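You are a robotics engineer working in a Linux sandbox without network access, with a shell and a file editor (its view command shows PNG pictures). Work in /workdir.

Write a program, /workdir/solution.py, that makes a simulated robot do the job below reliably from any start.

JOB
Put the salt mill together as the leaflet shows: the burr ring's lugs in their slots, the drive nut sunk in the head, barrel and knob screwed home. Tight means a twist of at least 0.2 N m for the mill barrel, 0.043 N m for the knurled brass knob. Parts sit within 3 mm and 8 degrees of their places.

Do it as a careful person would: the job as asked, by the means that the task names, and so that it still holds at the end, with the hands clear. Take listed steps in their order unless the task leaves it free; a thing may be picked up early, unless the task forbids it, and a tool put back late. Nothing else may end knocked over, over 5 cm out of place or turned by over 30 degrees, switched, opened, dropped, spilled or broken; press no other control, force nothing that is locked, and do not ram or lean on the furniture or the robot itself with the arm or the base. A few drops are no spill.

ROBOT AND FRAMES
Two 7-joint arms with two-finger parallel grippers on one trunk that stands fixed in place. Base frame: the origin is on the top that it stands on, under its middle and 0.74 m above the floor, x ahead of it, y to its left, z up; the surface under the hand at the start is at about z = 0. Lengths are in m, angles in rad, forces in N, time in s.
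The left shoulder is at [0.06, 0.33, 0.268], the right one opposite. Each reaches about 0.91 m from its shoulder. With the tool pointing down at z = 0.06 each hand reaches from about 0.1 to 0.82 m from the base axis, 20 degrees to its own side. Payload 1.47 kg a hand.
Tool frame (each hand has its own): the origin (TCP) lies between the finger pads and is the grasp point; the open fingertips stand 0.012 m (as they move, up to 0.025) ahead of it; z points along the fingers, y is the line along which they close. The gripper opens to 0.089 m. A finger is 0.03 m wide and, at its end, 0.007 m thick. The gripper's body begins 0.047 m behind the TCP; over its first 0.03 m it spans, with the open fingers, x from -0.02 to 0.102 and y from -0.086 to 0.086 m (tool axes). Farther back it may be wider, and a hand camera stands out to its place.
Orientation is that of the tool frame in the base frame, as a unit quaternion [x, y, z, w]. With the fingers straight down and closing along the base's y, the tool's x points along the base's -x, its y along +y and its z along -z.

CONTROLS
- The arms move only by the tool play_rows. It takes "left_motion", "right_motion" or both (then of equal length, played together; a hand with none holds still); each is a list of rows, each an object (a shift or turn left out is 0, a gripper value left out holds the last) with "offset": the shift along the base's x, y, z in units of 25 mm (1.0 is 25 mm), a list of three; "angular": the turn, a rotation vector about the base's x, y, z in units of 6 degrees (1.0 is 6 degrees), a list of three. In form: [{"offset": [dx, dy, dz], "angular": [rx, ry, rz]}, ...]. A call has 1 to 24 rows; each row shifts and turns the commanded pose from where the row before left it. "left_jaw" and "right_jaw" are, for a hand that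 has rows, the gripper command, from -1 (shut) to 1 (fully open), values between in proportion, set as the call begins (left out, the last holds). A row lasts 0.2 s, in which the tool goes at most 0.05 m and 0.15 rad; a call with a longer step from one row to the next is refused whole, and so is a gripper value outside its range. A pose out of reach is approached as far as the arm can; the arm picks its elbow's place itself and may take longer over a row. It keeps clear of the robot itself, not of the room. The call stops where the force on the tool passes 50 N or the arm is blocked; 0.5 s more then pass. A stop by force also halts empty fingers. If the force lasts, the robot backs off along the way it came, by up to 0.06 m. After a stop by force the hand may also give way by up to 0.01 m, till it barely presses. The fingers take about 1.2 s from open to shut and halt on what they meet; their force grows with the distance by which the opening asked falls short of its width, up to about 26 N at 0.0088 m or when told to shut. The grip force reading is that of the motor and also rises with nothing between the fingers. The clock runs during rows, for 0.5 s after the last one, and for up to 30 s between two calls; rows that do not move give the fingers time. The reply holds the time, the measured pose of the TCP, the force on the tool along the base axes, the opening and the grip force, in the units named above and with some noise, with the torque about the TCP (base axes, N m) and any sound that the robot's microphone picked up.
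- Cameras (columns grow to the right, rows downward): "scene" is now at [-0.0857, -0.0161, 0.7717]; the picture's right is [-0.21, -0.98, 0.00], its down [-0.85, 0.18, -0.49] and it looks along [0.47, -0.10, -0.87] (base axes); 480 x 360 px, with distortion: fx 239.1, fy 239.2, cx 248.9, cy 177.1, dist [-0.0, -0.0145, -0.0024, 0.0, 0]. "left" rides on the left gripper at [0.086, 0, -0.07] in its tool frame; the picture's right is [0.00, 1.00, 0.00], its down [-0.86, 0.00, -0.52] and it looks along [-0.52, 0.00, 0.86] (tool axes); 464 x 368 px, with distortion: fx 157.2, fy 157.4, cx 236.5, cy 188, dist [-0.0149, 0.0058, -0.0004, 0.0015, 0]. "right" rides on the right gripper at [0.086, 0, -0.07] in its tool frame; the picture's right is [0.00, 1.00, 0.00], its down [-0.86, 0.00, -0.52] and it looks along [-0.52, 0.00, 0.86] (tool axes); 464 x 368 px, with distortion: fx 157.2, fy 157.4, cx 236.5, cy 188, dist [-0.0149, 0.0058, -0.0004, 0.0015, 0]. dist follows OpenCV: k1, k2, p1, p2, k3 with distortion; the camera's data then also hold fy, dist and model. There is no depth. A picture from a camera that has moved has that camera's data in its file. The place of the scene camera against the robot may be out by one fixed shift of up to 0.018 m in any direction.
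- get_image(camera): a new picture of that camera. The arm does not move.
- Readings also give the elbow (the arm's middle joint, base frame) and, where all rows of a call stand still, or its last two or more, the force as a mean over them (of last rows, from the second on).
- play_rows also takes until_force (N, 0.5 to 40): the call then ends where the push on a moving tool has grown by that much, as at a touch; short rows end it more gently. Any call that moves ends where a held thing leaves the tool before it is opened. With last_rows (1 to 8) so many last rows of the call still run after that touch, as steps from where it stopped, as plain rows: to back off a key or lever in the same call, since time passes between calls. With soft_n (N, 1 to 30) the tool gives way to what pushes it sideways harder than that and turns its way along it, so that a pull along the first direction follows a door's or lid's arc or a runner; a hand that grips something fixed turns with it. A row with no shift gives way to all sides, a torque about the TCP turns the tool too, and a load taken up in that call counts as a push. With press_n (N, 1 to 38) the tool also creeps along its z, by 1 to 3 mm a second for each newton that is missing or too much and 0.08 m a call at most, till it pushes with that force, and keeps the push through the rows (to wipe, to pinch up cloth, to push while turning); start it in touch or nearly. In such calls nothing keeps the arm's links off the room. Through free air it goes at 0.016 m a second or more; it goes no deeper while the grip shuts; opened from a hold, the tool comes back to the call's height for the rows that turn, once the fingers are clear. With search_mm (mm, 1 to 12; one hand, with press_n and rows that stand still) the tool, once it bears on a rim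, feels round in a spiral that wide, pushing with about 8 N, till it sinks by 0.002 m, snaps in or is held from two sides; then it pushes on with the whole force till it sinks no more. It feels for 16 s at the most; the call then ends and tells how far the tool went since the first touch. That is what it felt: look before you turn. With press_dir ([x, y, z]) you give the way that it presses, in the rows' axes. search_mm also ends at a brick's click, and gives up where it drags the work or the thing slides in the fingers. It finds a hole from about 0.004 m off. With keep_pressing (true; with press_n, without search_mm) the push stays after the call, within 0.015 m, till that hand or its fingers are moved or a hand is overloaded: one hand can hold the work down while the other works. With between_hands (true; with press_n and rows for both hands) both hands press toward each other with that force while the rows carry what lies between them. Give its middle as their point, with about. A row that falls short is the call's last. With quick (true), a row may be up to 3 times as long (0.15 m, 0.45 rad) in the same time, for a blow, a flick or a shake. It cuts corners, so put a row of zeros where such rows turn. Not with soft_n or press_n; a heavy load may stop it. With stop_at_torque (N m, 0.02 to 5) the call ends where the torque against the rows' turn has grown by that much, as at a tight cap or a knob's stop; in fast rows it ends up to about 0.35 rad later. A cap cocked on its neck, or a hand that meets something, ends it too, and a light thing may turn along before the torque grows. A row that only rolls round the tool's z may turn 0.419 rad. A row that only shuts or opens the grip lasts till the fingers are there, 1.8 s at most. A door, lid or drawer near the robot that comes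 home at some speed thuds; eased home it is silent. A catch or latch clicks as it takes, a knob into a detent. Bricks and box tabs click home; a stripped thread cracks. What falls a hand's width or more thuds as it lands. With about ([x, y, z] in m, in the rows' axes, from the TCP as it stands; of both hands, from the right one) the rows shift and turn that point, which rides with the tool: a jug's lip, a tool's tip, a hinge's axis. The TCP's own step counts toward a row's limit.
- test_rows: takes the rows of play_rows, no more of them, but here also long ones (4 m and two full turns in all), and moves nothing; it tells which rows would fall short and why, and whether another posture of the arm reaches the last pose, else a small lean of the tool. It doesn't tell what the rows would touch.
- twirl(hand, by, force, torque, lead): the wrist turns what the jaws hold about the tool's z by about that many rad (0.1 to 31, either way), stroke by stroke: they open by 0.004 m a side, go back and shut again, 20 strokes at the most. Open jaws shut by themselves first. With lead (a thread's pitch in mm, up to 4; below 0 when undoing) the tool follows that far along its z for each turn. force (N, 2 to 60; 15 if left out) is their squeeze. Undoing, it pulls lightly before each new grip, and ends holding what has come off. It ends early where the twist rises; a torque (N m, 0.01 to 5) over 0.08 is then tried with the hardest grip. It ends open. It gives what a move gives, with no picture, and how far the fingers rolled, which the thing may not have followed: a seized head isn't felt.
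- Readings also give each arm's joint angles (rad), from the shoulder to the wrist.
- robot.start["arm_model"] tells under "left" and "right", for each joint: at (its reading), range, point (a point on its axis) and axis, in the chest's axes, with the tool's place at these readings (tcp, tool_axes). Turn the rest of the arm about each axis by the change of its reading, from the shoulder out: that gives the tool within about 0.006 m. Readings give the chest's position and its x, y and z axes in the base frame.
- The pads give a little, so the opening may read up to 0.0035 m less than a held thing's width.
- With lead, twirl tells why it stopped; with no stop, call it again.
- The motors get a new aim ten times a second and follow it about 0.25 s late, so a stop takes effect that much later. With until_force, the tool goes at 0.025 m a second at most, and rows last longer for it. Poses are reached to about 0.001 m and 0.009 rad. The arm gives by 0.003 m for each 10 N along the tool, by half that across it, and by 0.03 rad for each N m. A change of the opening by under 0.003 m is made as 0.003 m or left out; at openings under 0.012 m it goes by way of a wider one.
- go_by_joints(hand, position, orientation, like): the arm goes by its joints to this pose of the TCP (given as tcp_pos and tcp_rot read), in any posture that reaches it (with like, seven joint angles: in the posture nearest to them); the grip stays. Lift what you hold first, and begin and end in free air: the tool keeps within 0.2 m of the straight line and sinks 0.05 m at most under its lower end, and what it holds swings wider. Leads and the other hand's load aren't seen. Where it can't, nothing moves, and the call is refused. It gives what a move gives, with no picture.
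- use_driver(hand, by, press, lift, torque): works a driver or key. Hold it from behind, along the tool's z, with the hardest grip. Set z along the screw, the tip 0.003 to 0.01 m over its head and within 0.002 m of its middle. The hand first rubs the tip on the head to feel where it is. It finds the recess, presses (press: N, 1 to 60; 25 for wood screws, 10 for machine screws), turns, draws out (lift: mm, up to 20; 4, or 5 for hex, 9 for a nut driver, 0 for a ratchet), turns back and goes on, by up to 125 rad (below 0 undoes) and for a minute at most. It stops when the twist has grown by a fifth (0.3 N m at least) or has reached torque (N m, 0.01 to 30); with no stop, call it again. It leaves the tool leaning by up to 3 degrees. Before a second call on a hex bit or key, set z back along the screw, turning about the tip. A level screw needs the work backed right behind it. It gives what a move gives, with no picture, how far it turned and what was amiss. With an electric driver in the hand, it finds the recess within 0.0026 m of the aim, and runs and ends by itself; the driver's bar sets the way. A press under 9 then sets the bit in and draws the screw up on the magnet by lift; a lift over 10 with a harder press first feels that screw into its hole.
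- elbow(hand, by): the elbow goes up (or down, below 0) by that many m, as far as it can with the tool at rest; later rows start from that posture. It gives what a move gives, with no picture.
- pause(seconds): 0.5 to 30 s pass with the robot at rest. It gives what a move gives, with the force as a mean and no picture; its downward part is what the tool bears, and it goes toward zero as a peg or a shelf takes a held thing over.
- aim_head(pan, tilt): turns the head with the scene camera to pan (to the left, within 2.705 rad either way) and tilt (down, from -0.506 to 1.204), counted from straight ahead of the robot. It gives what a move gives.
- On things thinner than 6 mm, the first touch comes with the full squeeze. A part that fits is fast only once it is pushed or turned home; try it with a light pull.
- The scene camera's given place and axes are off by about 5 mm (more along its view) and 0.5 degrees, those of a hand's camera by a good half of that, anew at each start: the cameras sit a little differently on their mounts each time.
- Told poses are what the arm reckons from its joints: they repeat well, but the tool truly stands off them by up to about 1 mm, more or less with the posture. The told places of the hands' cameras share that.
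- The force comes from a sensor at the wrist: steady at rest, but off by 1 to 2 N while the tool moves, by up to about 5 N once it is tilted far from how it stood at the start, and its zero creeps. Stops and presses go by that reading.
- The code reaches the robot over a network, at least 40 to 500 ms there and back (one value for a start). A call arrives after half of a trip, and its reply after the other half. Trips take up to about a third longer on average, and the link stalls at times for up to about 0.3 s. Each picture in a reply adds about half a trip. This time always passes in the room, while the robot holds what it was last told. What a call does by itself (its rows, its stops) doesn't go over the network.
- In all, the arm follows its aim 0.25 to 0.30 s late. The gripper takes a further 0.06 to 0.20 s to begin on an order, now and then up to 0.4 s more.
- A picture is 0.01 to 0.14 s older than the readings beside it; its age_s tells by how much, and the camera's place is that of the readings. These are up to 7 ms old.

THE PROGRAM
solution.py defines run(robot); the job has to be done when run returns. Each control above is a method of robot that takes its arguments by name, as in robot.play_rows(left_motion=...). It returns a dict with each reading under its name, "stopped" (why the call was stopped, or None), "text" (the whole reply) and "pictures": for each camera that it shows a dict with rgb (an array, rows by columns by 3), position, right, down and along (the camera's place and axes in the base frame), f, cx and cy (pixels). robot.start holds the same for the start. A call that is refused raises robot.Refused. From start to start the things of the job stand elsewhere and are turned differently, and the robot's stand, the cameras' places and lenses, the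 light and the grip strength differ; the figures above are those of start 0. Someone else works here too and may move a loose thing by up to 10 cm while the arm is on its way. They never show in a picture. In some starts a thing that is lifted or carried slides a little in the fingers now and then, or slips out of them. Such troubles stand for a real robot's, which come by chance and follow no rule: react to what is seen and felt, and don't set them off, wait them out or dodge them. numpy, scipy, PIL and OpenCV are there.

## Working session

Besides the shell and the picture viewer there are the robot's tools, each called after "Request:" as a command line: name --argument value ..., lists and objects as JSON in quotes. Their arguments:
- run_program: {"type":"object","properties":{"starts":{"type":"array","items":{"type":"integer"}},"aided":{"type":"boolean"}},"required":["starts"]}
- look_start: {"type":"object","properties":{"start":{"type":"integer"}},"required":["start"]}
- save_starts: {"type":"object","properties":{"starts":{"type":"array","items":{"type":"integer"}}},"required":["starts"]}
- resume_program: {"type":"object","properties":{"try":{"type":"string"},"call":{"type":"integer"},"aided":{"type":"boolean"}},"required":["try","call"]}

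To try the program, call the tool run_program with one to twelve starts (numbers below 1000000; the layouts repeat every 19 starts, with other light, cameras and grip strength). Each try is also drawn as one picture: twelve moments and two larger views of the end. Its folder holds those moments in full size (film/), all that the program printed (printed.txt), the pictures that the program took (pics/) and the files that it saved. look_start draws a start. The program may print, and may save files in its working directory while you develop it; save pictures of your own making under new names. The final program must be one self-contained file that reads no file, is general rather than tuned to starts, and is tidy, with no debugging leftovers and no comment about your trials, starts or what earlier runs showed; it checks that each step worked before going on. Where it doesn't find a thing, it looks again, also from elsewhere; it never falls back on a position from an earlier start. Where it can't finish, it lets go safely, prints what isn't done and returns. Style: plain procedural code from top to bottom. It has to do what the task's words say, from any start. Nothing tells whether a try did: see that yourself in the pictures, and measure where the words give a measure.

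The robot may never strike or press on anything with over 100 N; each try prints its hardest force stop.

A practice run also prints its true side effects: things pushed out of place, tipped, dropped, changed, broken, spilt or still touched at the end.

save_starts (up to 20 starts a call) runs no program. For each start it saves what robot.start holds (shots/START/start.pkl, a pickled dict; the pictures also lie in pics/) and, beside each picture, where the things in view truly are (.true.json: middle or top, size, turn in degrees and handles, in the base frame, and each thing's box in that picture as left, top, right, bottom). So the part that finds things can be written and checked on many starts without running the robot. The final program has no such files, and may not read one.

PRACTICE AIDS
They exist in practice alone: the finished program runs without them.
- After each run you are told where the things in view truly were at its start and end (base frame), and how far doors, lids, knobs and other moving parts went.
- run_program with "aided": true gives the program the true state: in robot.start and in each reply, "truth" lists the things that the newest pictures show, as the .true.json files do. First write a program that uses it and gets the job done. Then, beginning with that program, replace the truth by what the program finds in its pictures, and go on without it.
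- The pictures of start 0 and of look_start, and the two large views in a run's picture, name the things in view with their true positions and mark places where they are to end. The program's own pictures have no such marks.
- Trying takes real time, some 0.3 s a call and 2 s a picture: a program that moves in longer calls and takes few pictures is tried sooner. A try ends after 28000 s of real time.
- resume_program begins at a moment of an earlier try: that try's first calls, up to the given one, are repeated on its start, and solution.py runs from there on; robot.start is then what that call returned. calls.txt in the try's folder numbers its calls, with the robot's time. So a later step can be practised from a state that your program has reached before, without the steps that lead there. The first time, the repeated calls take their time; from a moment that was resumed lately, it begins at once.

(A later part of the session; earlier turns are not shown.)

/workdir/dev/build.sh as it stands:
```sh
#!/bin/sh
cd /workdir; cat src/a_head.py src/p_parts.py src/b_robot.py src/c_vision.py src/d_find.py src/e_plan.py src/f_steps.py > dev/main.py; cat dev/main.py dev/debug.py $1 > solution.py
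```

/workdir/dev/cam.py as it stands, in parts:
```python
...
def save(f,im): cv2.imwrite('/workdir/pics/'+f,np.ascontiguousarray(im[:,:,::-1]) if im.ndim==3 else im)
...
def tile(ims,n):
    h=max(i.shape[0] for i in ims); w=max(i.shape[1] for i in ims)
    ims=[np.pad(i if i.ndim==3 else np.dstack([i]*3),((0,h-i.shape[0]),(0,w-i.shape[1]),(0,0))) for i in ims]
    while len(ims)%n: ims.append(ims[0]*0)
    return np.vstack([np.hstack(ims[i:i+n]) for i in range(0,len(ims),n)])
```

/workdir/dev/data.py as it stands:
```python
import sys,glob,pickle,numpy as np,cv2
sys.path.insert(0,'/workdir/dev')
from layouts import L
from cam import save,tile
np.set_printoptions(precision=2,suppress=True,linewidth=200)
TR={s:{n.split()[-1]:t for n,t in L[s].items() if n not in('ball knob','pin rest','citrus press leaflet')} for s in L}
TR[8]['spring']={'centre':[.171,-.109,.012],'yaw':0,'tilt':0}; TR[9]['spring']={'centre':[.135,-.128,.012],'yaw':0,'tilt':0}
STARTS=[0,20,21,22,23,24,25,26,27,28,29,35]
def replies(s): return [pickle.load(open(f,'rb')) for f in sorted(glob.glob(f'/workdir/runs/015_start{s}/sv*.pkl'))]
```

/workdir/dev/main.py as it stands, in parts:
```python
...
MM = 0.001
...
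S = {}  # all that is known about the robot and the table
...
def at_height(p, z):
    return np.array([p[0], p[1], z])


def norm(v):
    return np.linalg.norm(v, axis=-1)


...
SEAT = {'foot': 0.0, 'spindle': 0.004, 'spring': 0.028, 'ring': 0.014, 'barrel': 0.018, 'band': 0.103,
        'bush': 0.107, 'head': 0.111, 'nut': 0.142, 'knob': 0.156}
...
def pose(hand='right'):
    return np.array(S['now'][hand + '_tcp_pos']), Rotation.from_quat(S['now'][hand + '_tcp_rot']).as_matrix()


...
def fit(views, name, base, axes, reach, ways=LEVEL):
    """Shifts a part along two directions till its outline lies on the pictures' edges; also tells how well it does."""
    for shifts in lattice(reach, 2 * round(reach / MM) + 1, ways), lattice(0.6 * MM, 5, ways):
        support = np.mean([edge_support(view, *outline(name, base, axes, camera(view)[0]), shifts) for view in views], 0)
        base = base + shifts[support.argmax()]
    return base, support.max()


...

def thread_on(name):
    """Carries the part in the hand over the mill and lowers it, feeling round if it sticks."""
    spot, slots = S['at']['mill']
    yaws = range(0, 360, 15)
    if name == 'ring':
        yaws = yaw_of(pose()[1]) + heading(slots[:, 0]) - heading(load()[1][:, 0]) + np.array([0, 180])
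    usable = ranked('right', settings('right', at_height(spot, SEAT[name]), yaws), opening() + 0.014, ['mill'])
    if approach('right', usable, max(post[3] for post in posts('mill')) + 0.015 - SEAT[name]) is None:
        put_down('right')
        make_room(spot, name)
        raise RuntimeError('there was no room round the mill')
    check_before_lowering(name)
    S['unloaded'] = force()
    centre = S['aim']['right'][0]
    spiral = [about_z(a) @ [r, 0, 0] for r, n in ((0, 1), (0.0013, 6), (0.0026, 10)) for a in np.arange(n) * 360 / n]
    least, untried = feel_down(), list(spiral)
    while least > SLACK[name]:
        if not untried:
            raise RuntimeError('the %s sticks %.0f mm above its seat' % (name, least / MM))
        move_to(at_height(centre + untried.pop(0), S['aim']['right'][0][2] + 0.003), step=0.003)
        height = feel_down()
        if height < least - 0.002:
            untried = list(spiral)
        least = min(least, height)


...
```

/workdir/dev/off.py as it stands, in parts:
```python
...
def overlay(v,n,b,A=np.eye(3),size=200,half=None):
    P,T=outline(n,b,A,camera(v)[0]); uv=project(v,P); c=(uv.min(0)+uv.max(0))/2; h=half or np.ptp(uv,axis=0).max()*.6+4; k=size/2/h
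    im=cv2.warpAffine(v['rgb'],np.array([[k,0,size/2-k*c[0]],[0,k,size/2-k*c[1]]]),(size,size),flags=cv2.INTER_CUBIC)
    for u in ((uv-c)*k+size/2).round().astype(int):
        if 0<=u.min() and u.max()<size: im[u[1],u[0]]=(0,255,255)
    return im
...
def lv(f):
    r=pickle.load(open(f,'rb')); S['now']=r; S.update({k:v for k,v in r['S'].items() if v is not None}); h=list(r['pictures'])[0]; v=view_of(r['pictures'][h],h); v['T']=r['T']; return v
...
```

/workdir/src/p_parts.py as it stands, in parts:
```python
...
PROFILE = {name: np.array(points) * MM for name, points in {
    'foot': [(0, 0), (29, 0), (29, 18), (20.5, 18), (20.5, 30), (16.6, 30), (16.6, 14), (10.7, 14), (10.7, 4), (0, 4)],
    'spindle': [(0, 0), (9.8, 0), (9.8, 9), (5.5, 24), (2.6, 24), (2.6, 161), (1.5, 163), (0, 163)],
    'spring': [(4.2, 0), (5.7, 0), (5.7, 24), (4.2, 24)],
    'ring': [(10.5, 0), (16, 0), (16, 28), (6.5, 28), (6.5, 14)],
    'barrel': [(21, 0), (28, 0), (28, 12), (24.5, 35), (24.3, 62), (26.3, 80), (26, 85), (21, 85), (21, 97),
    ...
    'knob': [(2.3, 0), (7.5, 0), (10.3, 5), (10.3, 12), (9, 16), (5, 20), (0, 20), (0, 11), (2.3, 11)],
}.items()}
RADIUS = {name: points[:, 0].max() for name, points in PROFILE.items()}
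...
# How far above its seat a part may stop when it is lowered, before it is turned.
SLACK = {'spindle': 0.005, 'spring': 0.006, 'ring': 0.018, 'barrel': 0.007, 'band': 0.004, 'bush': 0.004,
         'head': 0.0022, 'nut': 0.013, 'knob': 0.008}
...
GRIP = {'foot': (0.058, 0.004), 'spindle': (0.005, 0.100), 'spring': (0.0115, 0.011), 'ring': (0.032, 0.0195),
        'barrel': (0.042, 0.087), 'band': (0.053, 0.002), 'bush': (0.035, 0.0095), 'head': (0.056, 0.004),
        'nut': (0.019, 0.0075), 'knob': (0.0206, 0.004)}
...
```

```bash
cd /workdir; grep "spring" runs/018_start21/log.txt | cut -c1-150; echo;  awk '/PRE spring/{n++} /SEATED spring/{print; exit} n>=1' runs/018_start20/log.txt | grep -v "look_\|swing\|test\|travel" | sed 's/thread_on//; s/q3.*q7/q7/; s/Mz [-0-9.]* //'| cut -c1-140 | awk 'NR<40 || !/feel_down|^  [0-9]+ t[0-9]+ r  /'
```

```text
  cand spring [421.4 120.1] lean 90 sc 0.59 su 0.30 q 0.22 (421,120 y18 t90 z0)
  cand spring [344.6 266.4] lean 0 sc 0.17 su 0.28 q 0.10 (421,120 y18 t90 z0)
  cand spring [352.2 -62.2] lean 90 sc 0.84 su 0.32 q 0.29 (421,120 y18 t90 z0)
  cand spring [424.3 114. ] lean 0 sc 0.65 su 0.30 q 0.23 (421,120 y18 t90 z0)
  cand spring [320.5 364.2] lean 90 sc 0.28 su 0.26 q 0.12 (421,120 y18 t90 z0)
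  cand spring [ 297.1 -140.6] lean 90 sc 0.26 su 0.25 q 0.11 (421,120 y18 t90 z0)
  cand spring [420.  119.7] lean 90 sc 0.51 su 0.24 q 0.16 (421,120 y18 t90 z0)
  cand spring [ 310.6 -131.1] lean 90 sc 0.63 su 0.33 q 0.25 (421,120 y18 t90 z0)
  cand spring [421.7 119.3] lean 90 sc 0.63 su 0.23 q 0.17 (421,120 y18 t90 z0)
ONMILL spring [ 0.37 -0.04  0.03] 0.15659914687426826
  cand spring [420.3 119.4] lean 90 sc 0.48 su 0.22 q 0.14 (421,120 y18 t90 z0)
  cand spring [ 310.7 -131.3] lean 90 sc 0.64 su 0.33 q 0.25 (421,120 y18 t90 z0)
  cand spring [421.7 119.3] lean 90 sc 0.60 su 0.24 q 0.17 (421,120 y18 t90 z0)
  cand spring [318.5 367.7] lean 90 sc 0.27 su 0.24 q 0.11 (421,120 y18 t90 z0)
LookupError: the spring is nowhere to be seen
END foot(373,-38 y-126 t0 z0) spindle(373,-38 y-60 t0 z4) spring(421,120 y18 t90 z0) ring(206,-92 y126 t0 z0) barrel(85,-116 y101 t0 z0) band(434,-20 

PRE spring [ 297.4 -195.7   12. ] yaw 0 true (296,-196 y170 t0 z0) oblique [ 0.89  0.7  -0.7 ] 0.32
  146 t226 r pick_up/take/lower_round [ 291.  -189.    35.4] y-45 t38 F 0.4 -0.1 -0.3 w27.9 q7 -0.5  
  147 t228 r take/shut_on/set_jaws [ 291.  -188.9   35.4] y-45 t38 F 0.5 -0.3 0.0 w12.0 q7 -0.5  
  148 t230 r pick_up/take/move_by [ 291.  -189.3   75.1] y-45 t38 F 0.3 -0.4 -0.3 w11.6 q7 -0.7 up11.7 off(-0 -1 -0 1)
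TROUBLE ['spindle'] stopped (right hand): the held thing left the tool; the commanded pose is now the measured one
  153 t238 r free_hands/set_jaws [ 311.4 -154.6  298.7] y-53 t38 F 0.3 -0.3 -0.3 w14.1 q7 -1.1  
  155 t240 r free_hands/rise [ 311.1 -154.9  358.9] y-53 t38 F 0.3 -0.3 -0.8 w14.1 q7 -1.1  
  cand foot [430.3   39.45] lean 0 sc 0.64 su 0.39 q 0.30 (429,39 y0 t0 z0)
MILL foot [430.3   39.45] true (429,39 y0 t0 z0) | spindle [0.3 0.6] 0.43 (429,40 y-75 t0 z4) spindle (429,40 y-75 t0 z4) slots 49
  165 t250 r search_table/overview/rise [369.5 -21.6 259.4] y-135 t0 F -0.2 -0.3 -0.8 w14.1 q7 0.0  
  166 t252 r search_table/overview/set_jaws [369.7 -21.2 260.1] y-135 t0 F -0.1 -0.3 -0.2 w88.7 q7 0.0  
  cand head [ 227.29 -169.29] lean 0 sc 0.73 su 0.44 q 0.36 (227,-170 y-3 t0 z0)
  cand barrel [ 335.3 -320. ] lean 0 sc 0.49 su 0.43 q 0.28 (335,-320 y-14 t0 z0)
  cand band [274.75 -21.05] lean 0 sc 0.66 su 0.46 q 0.36 (274,-22 y-151 t0 z0)
  cand ring [337.  106.3] lean 0 sc 0.79 su 0.64 q 0.55 (336,106 y-158 t0 z0)
  cand bush [ 333.21 -109.59] lean 0 sc 0.81 su 0.48 q 0.42 (333,-110 y-79 t0 z0)
  cand knob [353.4 -57.3] lean 0 sc 0.82 su 0.36 q 0.32 (353,-58 y-76 t0 z0)
  cand nut [459.3 224.7] lean 0 sc 0.92 su 0.55 q 0.52 (458,224 y30 t0 z0)
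  cand spring [ 283.7 -134.7] lean 90 sc 0.52 su 0.26 q 0.17 (282,-135 y-144 t90 z-2)
  cand spring [ 282.1 -135. ] lean 90 sc 0.60 su 0.22 q 0.16 (282,-135 y-144 t90 z-2)
  243 t376 r pick_up/take/set_jaws [ 279.6 -135.2   71.2] y-4 t0 F 0.0 0.0 -0.4 w27.6 q7 -2.3  
PRE spring [ 282.1 -135.     5.7] yaw -57 true (282,-135 y-144 t90 z-2) oblique [-0.11  2.64 -0.12] 0.28
  252 t387 r pick_up/take/lower_round [ 288.3 -143.6   29. ] y-57 t-50 F -0.2 0.2 -0.3 w27.6 q7 -2.8  
  253 t388 r take/shut_on/set_jaws [ 288.1 -143.7   29. ] y-57 t-50 F -0.2 0.0 -0.5 w11.6 q7 -2.8  
  254 t390 r pick_up/take/move_by [ 288.3 -144.    68. ] y-57 t-50 F 0.1 0.1 -0.5 w11.6 q7 -2.7 up16.7 off(-0 -1 -1 0)
OVER spring [430.4   39.45 182.09] [2.15 0.   1.3 ] 0.24 true (430,41 y-135 t180 z183) mill True [ 0.23  0.   -0.19] 0.42
  263 t406 r /feel_down/move_by [430.3  62.8 156.1] y-90 t40 F -0.1 -0.2 -0.2 w11.6 q7 -0.6 up105.6 off(0 -0 -2 180)
  264 t412 r /feel_down/move_by [430.5  62.7 108.3] y-90 t40 F 0.0 -0.1 -0.3 w11.6 q7 -0.5 up57.8 off(0 -1 -2 180)
  265 t418 r /feel_down/move_by [430.3  62.7  60.3] y-90 t40 F -0.1 -0.2 -0.3 w11.6 q7 -0.5 up9.8 off(0 -0 -2 180)
  266 t419 r /feel_down/move_by [430.4  62.8  59.3] y-90 t40 F -0.4 -0.3 0.3 w11.6 q7 -0.5 up8.8 off(0 -0 -2 180) TOUCH
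  267 t420 r  [430.7  62.8  62.4] y-90 t40 F -0.2 -0.2 -0.4 w11.6 q7 -0.5 up11.9 off(0 -1 -2 180)
  268 t422 r /feel_down/move_by [430.5  62.4  59.4] y-90 t40 F -0.3 -0.2 0.3 w11.6 q7 -0.5 up8.9 off(1 -1 -2 180) TOUCH
  269 t423 r  [431.6  62.3  62.5] y-90 t40 F -0.4 -0.3 -0.5 w11.6 q7 -0.5 up12.0 off(1 -1 -2 180)
  270 t425 r /feel_down/move_by [431.3  62.5  59.1] y-90 t40 F -0.5 -0.5 0.3 w11.6 q7 -0.5 up8.6 off(0 -0 -2 180) TOUCH
  271 t426 r  [431.3  63.6  61.2] y-90 t40 F -1.1 -1.4 -1.2 w11.6 q7 -0.5 up10.7 off(1 -0 -2 180)
  272 t428 r /feel_down/move_by [431.   63.6  59.2] y-90 t40 F -0.9 -0.6 0.1 w11.6 q7 -0.5 up8.7 off(1 -0 -2 180) TOUCH
  273 t429 r  [429.8  63.9  61.9] y-90 t40 F -0.1 -0.2 -0.7 w11.6 q7 -0.5 up11.4 off(0 -1 -2 180)
  274 t431 r /feel_down/move_by [429.6  64.5  58.5] y-90 t40 F -0.3 0.2 -0.1 w11.6 q7 -0.5 up8.0 off(1 -1 -2 180) TOUCH
  275 t432 r  [429.6  63.   62. ] y-90 t40 F -0.1 -0.3 -0.5 w11.6 q7 -0.5 up11.5 off(0 -1 -2 180)
TROUBLE ['spindle'] the spring sticks 8 mm above its seat
  308 t485 r free_hands/put_down [205.7  92.9  29.1] y-105 t40 F -0.4 -0.8 0.9 w11.6 q7 -0.0 up-21.5 off(0 -0 -2 180) TOUCH
  309 t486 r put_down/let_go/set_jaws [205.7  93.   29.2] y-105 t40 F -0.2 -0.1 0.1 w25.6 q7 -0.0  
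  310 t488 r put_down/let_go/move_by [205.5  92.3  68.4] y-105 t40 F -0.3 0.0 -0.2 w25.6 q7 -0.0  
  cand foot [431.15  40.3 ] lean 0 sc 0.64 su 0.40 q 0.31 (430,40 y0 t0 z0)
  cand foot [368.34 -55.15] lean 0 sc 0.16 su 0.13 q 0.04 (430,40 y0 t0 z0)
MILL foot [431.15  40.3 ] true (430,40 y0 t0 z0) | spindle [ 0.6 -0.4] 0.39 (430,40 y-71 t0 z4) spindle (430,40 y-71 t0 z4) slots 34
  cand spring [200.3  72.7] lean 0 sc 0.58 su 0.40 q 0.29 (200,72 y-150 t180 z8)
  357 t541 r pick_up/take/set_jaws [196.4  69.   83.6] y26 t0 F -0.4 -0.5 -0.2 w25.6 q7 -2.3  
PRE spring [200.3  72.7  12. ] yaw 0 true (200,72 y-150 t180 z8) oblique [ 1.44  0.23 -1.12] 0.36
  366 t556 r pick_up/take/lower_round [202.4  81.4  34.9] y-105 t38 F 0.0 -0.2 -0.2 w25.6 q7 -0.0  
  367 t557 r take/shut_on/set_jaws [203.5  81.3  35.5] y-105 t38 F 0.1 -0.2 0.0 w11.6 q7 -0.0  
  368 t559 r pick_up/take/move_by [203.2  81.4  75.3] y-105 t38 F -0.1 -0.3 -0.3 w11.6 q7 -0.0 up11.8 off(-1 -1 0 180)
OVER spring [431.13  40.22 181.41] [ 1.3  -0.35  0.  ] 0.37 true (431,40 y-150 t180 z182) mill True [ 0.23 -0.08 -0.18] 0.39
  381 t588 r let_go/set_jaws [433.9  49.2  63.2] y-105 t38 F 0.1 -0.4 -0.1 w25.6 q7 -0.3  
  382 t590 r let_go/move_by [433.6  49.3 103. ] y-105 t38 F 0.1 -0.3 -0.5 w25.6 q7 -0.4  
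SEATED spring [ 0.64 -0.17 -9.  ] 0.33 (431,40 y-150 t180 z28)
```

```bash
cd /workdir; python - <<'E'
s=open('src/p_parts.py').read()
i=s.index("    'foot': [(0, 0), (29"); j=s.index("}.items()}")
s=s[:i]+"""    'foot': [(0, 0), (29, 0), (29, 18), (20.5, 18), (20.5, 30), (17.7, 30), (17.7, 14), (10.7, 14), (10.7, 4), (0, 4)],
    'spindle': [(0, 0), (9.8, 0), (9.8, 9), (5.5, 24), (2.6, 24), (2.6, 161), (1.5, 163), (0, 163)],
    'spring': [(4.2, 0), (5.7, 0), (5.7, 24), (4.2, 24)],
    'ring': [(10.5, 0), (16, 0), (16, 28), (6.5, 28), (6.5, 14)],
    'barrel': [(22, 0), (29, 0), (29, 12), (25.8, 35), (25.6, 62), (27.8, 80), (27.7, 85), (22.5, 85), (22.5, 97),
               (15.7, 97), (15.7, 30)],
    'band': [(23.1, 0), (27.5, 0), (27.5, 8), (23.1, 8)],
    'bush': [(4, 0), (15, 0), (15, 8), (18.3, 8), (18.3, 18), (4, 18)],
    'head': [(23, 0), (28, 0), (29.6, 8), (29.4, 18), (26, 28), (19.5, 37), (10.5, 37), (10.5, 31), (4, 31),
             (4, 14), (23, 14)],
    'nut': [(3, 0), (10, 0), (10, 14), (3, 14)],
    'knob': [(2.3, 0), (7.5, 0), (10.3, 5), (10.3, 12), (9, 16), (5, 20), (0, 20), (0, 11), (2.3, 11)],
"""+s[j:]
open('src/p_parts.py','w').write(s)
E
cat >> dev/off.py <<'E'
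def shots(run,kinds=('look_closely','take')):
    """(name, kind, file) for upright parts under the hand"""
    for f in sorted(glob.glob(f'/workdir/runs/{run}/0*.pkl')):
        k=f.split('/')[-1][:-4].split('_',2)[2]
        if k in kinds:
            v=lv(f); p=pose(v['hand'])[0] if k=='take' else v['position']
            n=min([n for n in PROFILE if n in v['T']],key=lambda n:norm(p[:2]-v['T'][n]['centre'][:2]))
            if v['T'][n]['tilt']==0 and norm(p[:2]-v['T'][n]['centre'][:2])<.02 and n not in S['done']: yield n,k,v
E
cat > dev/t6.py <<'E'
exec(open('/workdir/dev/off.py').read())
I={}
for n,k,v in shots(sys.argv[1]):
    b,s=fit([v],n,at_height(v['T'][n]['centre'],0),np.eye(3),.001); I[n,k]=overlay(v,n,b,size=200)
save('v.png',tile([I[n,k] for n in PROFILE if n!='spindle' for k in('look_closely','take')],6))
E
python dev/t6.py 018_start0
```

```text
(no output)
```

View /workdir/pics/v.png

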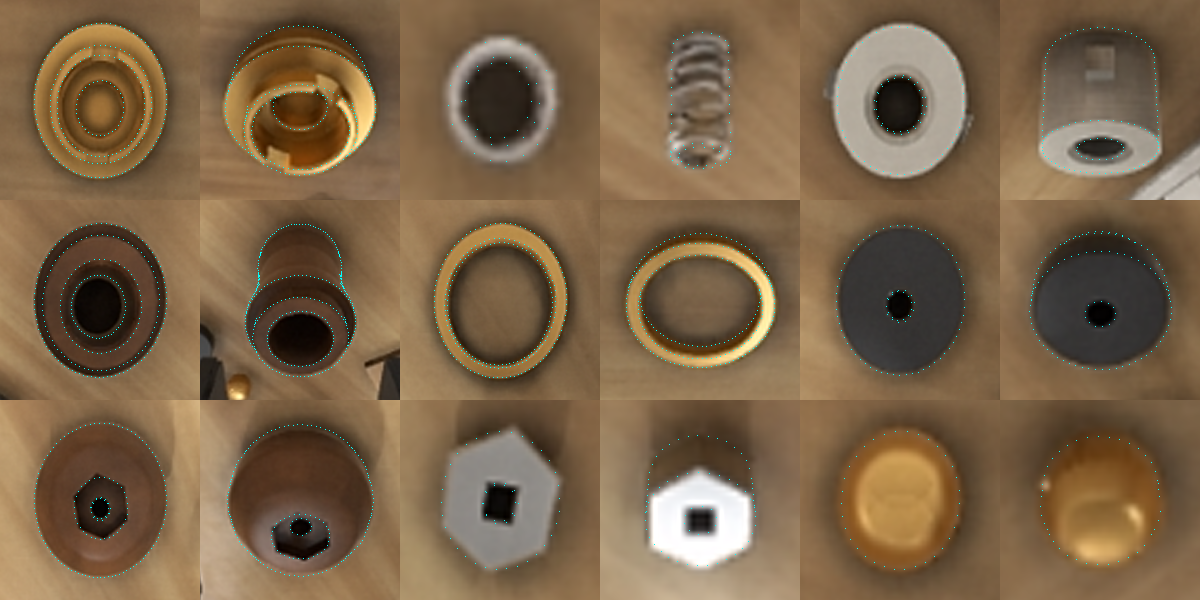

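```bash
cd /workdir; cat > dev/t7.py <<'E'
exec(open('/workdir/dev/off.py').read())
import collections
G=collections.defaultdict(list)
for d in sorted(glob.glob('/workdir/runs/018_*')):
    for n,k,v in shots(d.split('/')[-1]): G[n,k].append((v,dict(S['mount']),at_height(v['T'][n]['centre'],0)))
    for f in sorted(glob.glob(d+'/*_measure_mill.pkl')):
        v=lv(f); k=len(S['done'])
        for n in {1:['foot'],2:['foot'],3:['foot'],4:['foot','ring'],5:['barrel'],6:['barrel','band'],7:['bush','band'],8:['head'],9:['head','nut'],10:['head','knob']}[k]:
            G[n,'mill%d'%k].append((v,dict(S['mount']),at_height(v['T'][n]['centre'],SEAT[n]+(.004 if v['T'][n]['foot_top_z'][0]>SEAT[n]+.003 else 0))))
for (n,k),L_ in sorted(G.items()):
    P0=PROFILE[n].copy(); o=[]
    for dr in (-.8,-.4,0,.4):
        PROFILE[n]=P0+np.c_[(P0[:,0]>.005)*dr*MM,0*P0[:,0]]; E=[]
        for v,m,c in L_:
            S['mount']=m; b,s=fit([v],n,c,np.eye(3),.003); E.append((norm(b-c)*1000,s))
        E=np.array(E); o.append('%.2f/%.1f s%.2f'%(np.sqrt((E[:,0]**2).mean()),E[:,0].max(),E[:,1].mean()))
    PROFILE[n]=P0; print('%-7s%-13s'%(n,k),len(L_),' | '.join(o))
E
python dev/t7.py
```

```text
band   look_closely  9 0.96/1.9 s0.59 | 0.92/1.8 s0.63 | 0.86/1.5 s0.61 | 0.87/1.3 s0.57
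band   mill6         12 1.94/5.1 s0.33 | 1.77/5.1 s0.39 | 1.84/5.1 s0.44 | 1.76/5.1 s0.45
band   mill7         2 1.09/1.4 s0.48 | 1.20/1.6 s0.53 | 1.04/1.5 s0.56 | 1.07/1.5 s0.56
band   take          9 1.09/2.1 s0.58 | 0.90/1.6 s0.60 | 0.86/1.4 s0.60 | 0.99/1.5 s0.57
barrel look_closely  7 0.72/1.5 s0.48 | 0.73/1.5 s0.48 | 0.70/1.2 s0.45 | 1.24/2.0 s0.37
barrel mill5         14 0.85/1.6 s0.48 | 0.91/1.7 s0.48 | 0.84/1.5 s0.46 | 1.16/2.0 s0.39
barrel mill6         12 2.17/3.7 s0.38 | 1.98/3.7 s0.38 | 1.77/4.1 s0.38 | 1.46/4.1 s0.39
barrel take          7 0.76/1.0 s0.51 | 0.62/1.0 s0.51 | 0.54/0.9 s0.49 | 0.72/1.0 s0.45
bush   look_closely  4 0.88/1.2 s0.54 | 1.04/1.5 s0.56 | 1.09/1.5 s0.55 | 1.09/1.5 s0.50
bush   mill7         2 0.74/1.0 s0.43 | 1.23/1.6 s0.47 | 1.73/2.4 s0.50 | 2.05/2.3 s0.52
bush   take          3 0.87/1.3 s0.51 | 0.87/1.3 s0.51 | 1.09/1.7 s0.50 | 1.23/1.7 s0.47
foot   look_closely  10 1.86/2.9 s0.42 | 1.03/1.7 s0.47 | 1.00/1.5 s0.51 | 1.02/1.6 s0.49
foot   mill1         6 1.89/3.1 s0.42 | 1.07/1.7 s0.48 | 1.02/1.4 s0.51 | 0.98/1.6 s0.49
foot   mill2         9 1.33/1.7 s0.40 | 1.08/1.4 s0.43 | 1.21/1.7 s0.44 | 1.26/1.7 s0.42
foot   mill3         5 1.24/2.0 s0.40 | 0.86/1.6 s0.43 | 0.97/2.0 s0.44 | 1.04/1.9 s0.42
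foot   mill4         5 1.17/2.0 s0.46 | 1.06/1.7 s0.49 | 1.13/2.0 s0.49 | 1.13/2.0 s0.47
foot   take          4 1.34/2.0 s0.46 | 1.36/2.2 s0.49 | 0.95/1.2 s0.49 | 0.85/1.0 s0.48
head   look_closely  2 1.15/1.4 s0.44 | 1.20/1.6 s0.47 | 1.32/1.7 s0.45 | 1.37/1.8 s0.39
head   mill10        2 0.78/0.8 s0.40 | 0.64/0.8 s0.43 | 0.88/1.0 s0.42 | 1.02/1.2 s0.38
head   mill8         2 0.54/0.7 s0.53 | 0.54/0.7 s0.57 | 0.62/0.8 s0.56 | 0.58/0.8 s0.51
head   mill9         2 0.56/0.7 s0.48 | 0.55/0.7 s0.53 | 0.73/0.8 s0.54 | 0.73/0.8 s0.50
head   take          2 1.48/1.8 s0.45 | 1.20/1.6 s0.44 | 0.98/1.3 s0.42 | 1.33/1.4 s0.40
knob   look_closely  2 1.48/1.6 s0.49 | 0.61/0.7 s0.52 | 0.69/0.7 s0.55 | 0.62/0.8 s0.56
knob   mill10        2 2.13/2.1 s0.47 | 1.71/2.4 s0.48 | 1.02/1.2 s0.57 | 0.89/1.0 s0.64
knob   take          2 0.72/0.8 s0.45 | 0.55/0.7 s0.47 | 0.74/1.0 s0.48 | 0.54/0.7 s0.50
nut    look_closely  4 1.81/2.4 s0.59 | 1.81/2.4 s0.61 | 1.67/2.2 s0.58 | 1.98/2.7 s0.51
nut    mill9         2 0.86/1.0 s0.39 | 0.64/0.8 s0.47 | 0.76/0.8 s0.49 | 0.73/0.8 s0.49
nut    take          2 0.54/0.7 s0.59 | 0.69/0.7 s0.60 | 0.73/0.8 s0.61 | 0.75/0.8 s0.60
ring   look_closely  5 2.11/3.1 s0.43 | 1.07/1.7 s0.54 | 0.93/1.4 s0.68 | 0.91/1.3 s0.74
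ring   mill4         5 2.71/3.6 s0.34 | 2.15/3.0 s0.37 | 1.38/2.8 s0.41 | 1.26/1.8 s0.43
ring   take          5 1.55/2.0 s0.44 | 1.29/1.8 s0.48 | 1.29/2.1 s0.51 | 1.15/1.8 s0.53
spring look_closely  5 0.91/1.4 s0.62 | 1.29/2.0 s0.61 | 0.93/1.4 s0.63 | 0.90/1.3 s0.67
spring take          5 2.52/3.0 s0.30 | 2.44/3.3 s0.31 | 1.66/2.0 s0.32 | 1.78/2.0 s0.34
```

```bash
cd /workdir; python - <<'E'
s=open('src/p_parts.py').read()
i=s.index("    'spring': [(4.2"); j=s.index("}.items()}")
s=s[:i]+"""    'spring': [(4.4, 0), (6, 0), (6, 24), (4.4, 24)],
    'ring': [(10.5, 0), (16.3, 0), (16.3, 28), (6.8, 28), (6.8, 14)],
    'barrel': [(22, 0), (28.6, 0), (28.6, 12), (25.3, 35), (25.1, 62), (27.3, 80), (27.2, 85), (22.2, 85), (22.2, 97),
               (15.3, 97), (15.3, 30)],
    'band': [(22.9, 0), (27.3, 0), (27.3, 8), (22.9, 8)],
    'bush': [(4, 0), (14.7, 0), (14.7, 8), (17.9, 8), (17.9, 18), (4, 18)],
    'head': [(23, 0), (27.5, 0), (29.2, 8), (29, 18), (25.5, 28), (19, 37), (10.3, 37), (10.3, 31), (4, 31),
             (4, 14), (23, 14)],
    'nut': [(3, 0), (10, 0), (10, 14), (3, 14)],
    'knob': [(2.3, 0), (7.8, 0), (10.6, 5), (10.6, 12), (9.3, 16), (5, 20), (0, 20), (0, 11), (2.3, 11)],
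"""+s[j:]
s=s.replace("'barrel': (0.042, 0.087), 'band': (0.053, 0.002), 'bush': (0.035, 0.0095), 'head': (0.056, 0.004)","'barrel': (0.043, 0.087), 'band': (0.054, 0.002), 'bush': (0.035, 0.0095), 'head': (0.057, 0.004)")
s=s.replace("'spring': 0.006, 'ring': 0.018","'spring': 0.012, 'ring': 0.018")
open('src/p_parts.py','w').write(s)
E
cat > dev/t7.py <<'E'
exec(open('/workdir/dev/off.py').read())
for d in sorted(glob.glob('/workdir/runs/%s_*'%sys.argv[1])):
    o=[]
    def e(v,n,c): b,s=fit([v],n,c,np.eye(3),.003); o.append('%s %.1f,%.1f'%(n[:2],*((b-c)@pose()[1])[:2]*1000))
    for n,k,v in shots(d.split('/')[-1],['look_closely']): e(v,n,at_height(v['T'][n]['centre'],0))
    print(d[-2:],S['mount']['right']*1000,*o); o=[]
    for f in sorted(glob.glob(d+'/*_measure_mill.pkl')):
        v=lv(f); n=[p for p in S['done'] if p in('foot','barrel','band','head')][-1]
        if norm(v['position'][:2]-v['T'][n]['centre'][:2])<.01: e(v,n,at_height(v['T'][n]['centre'],v['T'][n]['foot_top_z'][0]))
    print('   mill',*o)
E
python dev/t7.py 018
```

```text
t0 [-1.49  1.57 -3.88 -1.14 -4.77 -0.46] fo -0.1,1.0 fo 0.3,0.7 sp 0.1,1.0 ri -0.2,0.7 ba 0.1,0.8 ba 0.0,0.4 ba 0.4,0.6 bu -0.4,0.2 he -0.0,0.5 nu 0.2,0.7 kn 0.2,0.4
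   mill fo 0.3,0.7 fo 0.1,0.4 fo -0.2,0.3 fo 0.3,0.7 ba -0.3,0.5 ba -0.1,1.5 ba -0.2,0.2 ba -0.2,0.2 he -0.2,0.2 he -0.3,0.5 he -0.7,-0.1
20 [ 0.63  1.15  3.23  0.54 -3.37  1.55] fo -0.0,1.3 fo 1.2,0.8 sp 1.3,0.4 ri 1.2,0.8 ba 1.3,0.7 ba 1.6,0.5 ba 1.2,1.2
   mill fo 1.2,0.8 fo 1.3,0.5 fo 1.3,0.5 fo 1.4,0.4 fo 1.9,0.5 fo 1.6,1.2 ba 0.5,0.5 ba 0.7,0.7 ba 0.3,0.7 ba 0.5,0.5 ba 1.2,1.2 ba 1.0,1.4 ba 1.2,1.2
21 [ 0.23 -1.59  5.84 -0.61  2.68 -0.72] fo 0.4,-1.4 nu 0.5,-2.2 nu 0.7,-2.0
   mill fo 0.6,-1.2 fo 0.7,-1.2 fo 1.2,-1.2
22 [-1.88  2.56 -1.17 -3.63 -1.92  1.2 ] fo -0.7,0.2 fo -0.0,0.4 sp -0.7,0.2 ri -0.5,0.6 ba -0.3,0.6 ba -0.6,0.3
   mill fo -0.2,0.2 fo -0.2,0.2 fo 0.0,0.0 fo -0.3,0.6 ba -0.5,-0.5 ba -0.2,-0.2 ba -0.5,0.5 ba -0.7,0.2 ba -0.5,0.4
26 [ 2.7  -1.96  1.11  1.49  3.57  3.98] fo 0.2,0.2 fo 0.6,1.1 sp -0.1,0.8 ri -0.1,0.4 ba -0.2,0.2 ba -0.2,0.4 ba -0.3,-0.2 ba 0.3,0.3 ba -0.3,-0.3 ba -0.0,0.4 bu -1.0,0.8 bu -0.3,0.4 bu -0.6,1.4 he -0.9,1.3 nu -0.6,0.9 kn -0.4,0.6
   mill fo 0.6,1.1 fo 0.3,0.9 fo 0.5,0.6 fo 0.4,0.7 ba -0.1,0.8 ba 0.2,0.5 ba -0.1,1.7 ba -0.5,0.9 ba 0.2,1.2 ba 0.4,1.3 ba 0.0,1.5 he -0.3,0.6 he -0.0,0.7 he 0.2,0.9
30 [ 0.07  0.43  6.42 -1.14 -2.51  4.12] fo 0.2,0.4 sp -0.4,0.1 ri 0.4,0.9 ba 0.0,0.0 ba -0.7,0.1
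   mill fo 0.2,0.4 fo 0.8,0.5 fo 0.4,0.2 fo 0.4,0.6 ba -0.4,0.4 ba -0.7,0.2 ba 0.2,0.2 ba 0.2,0.2
```

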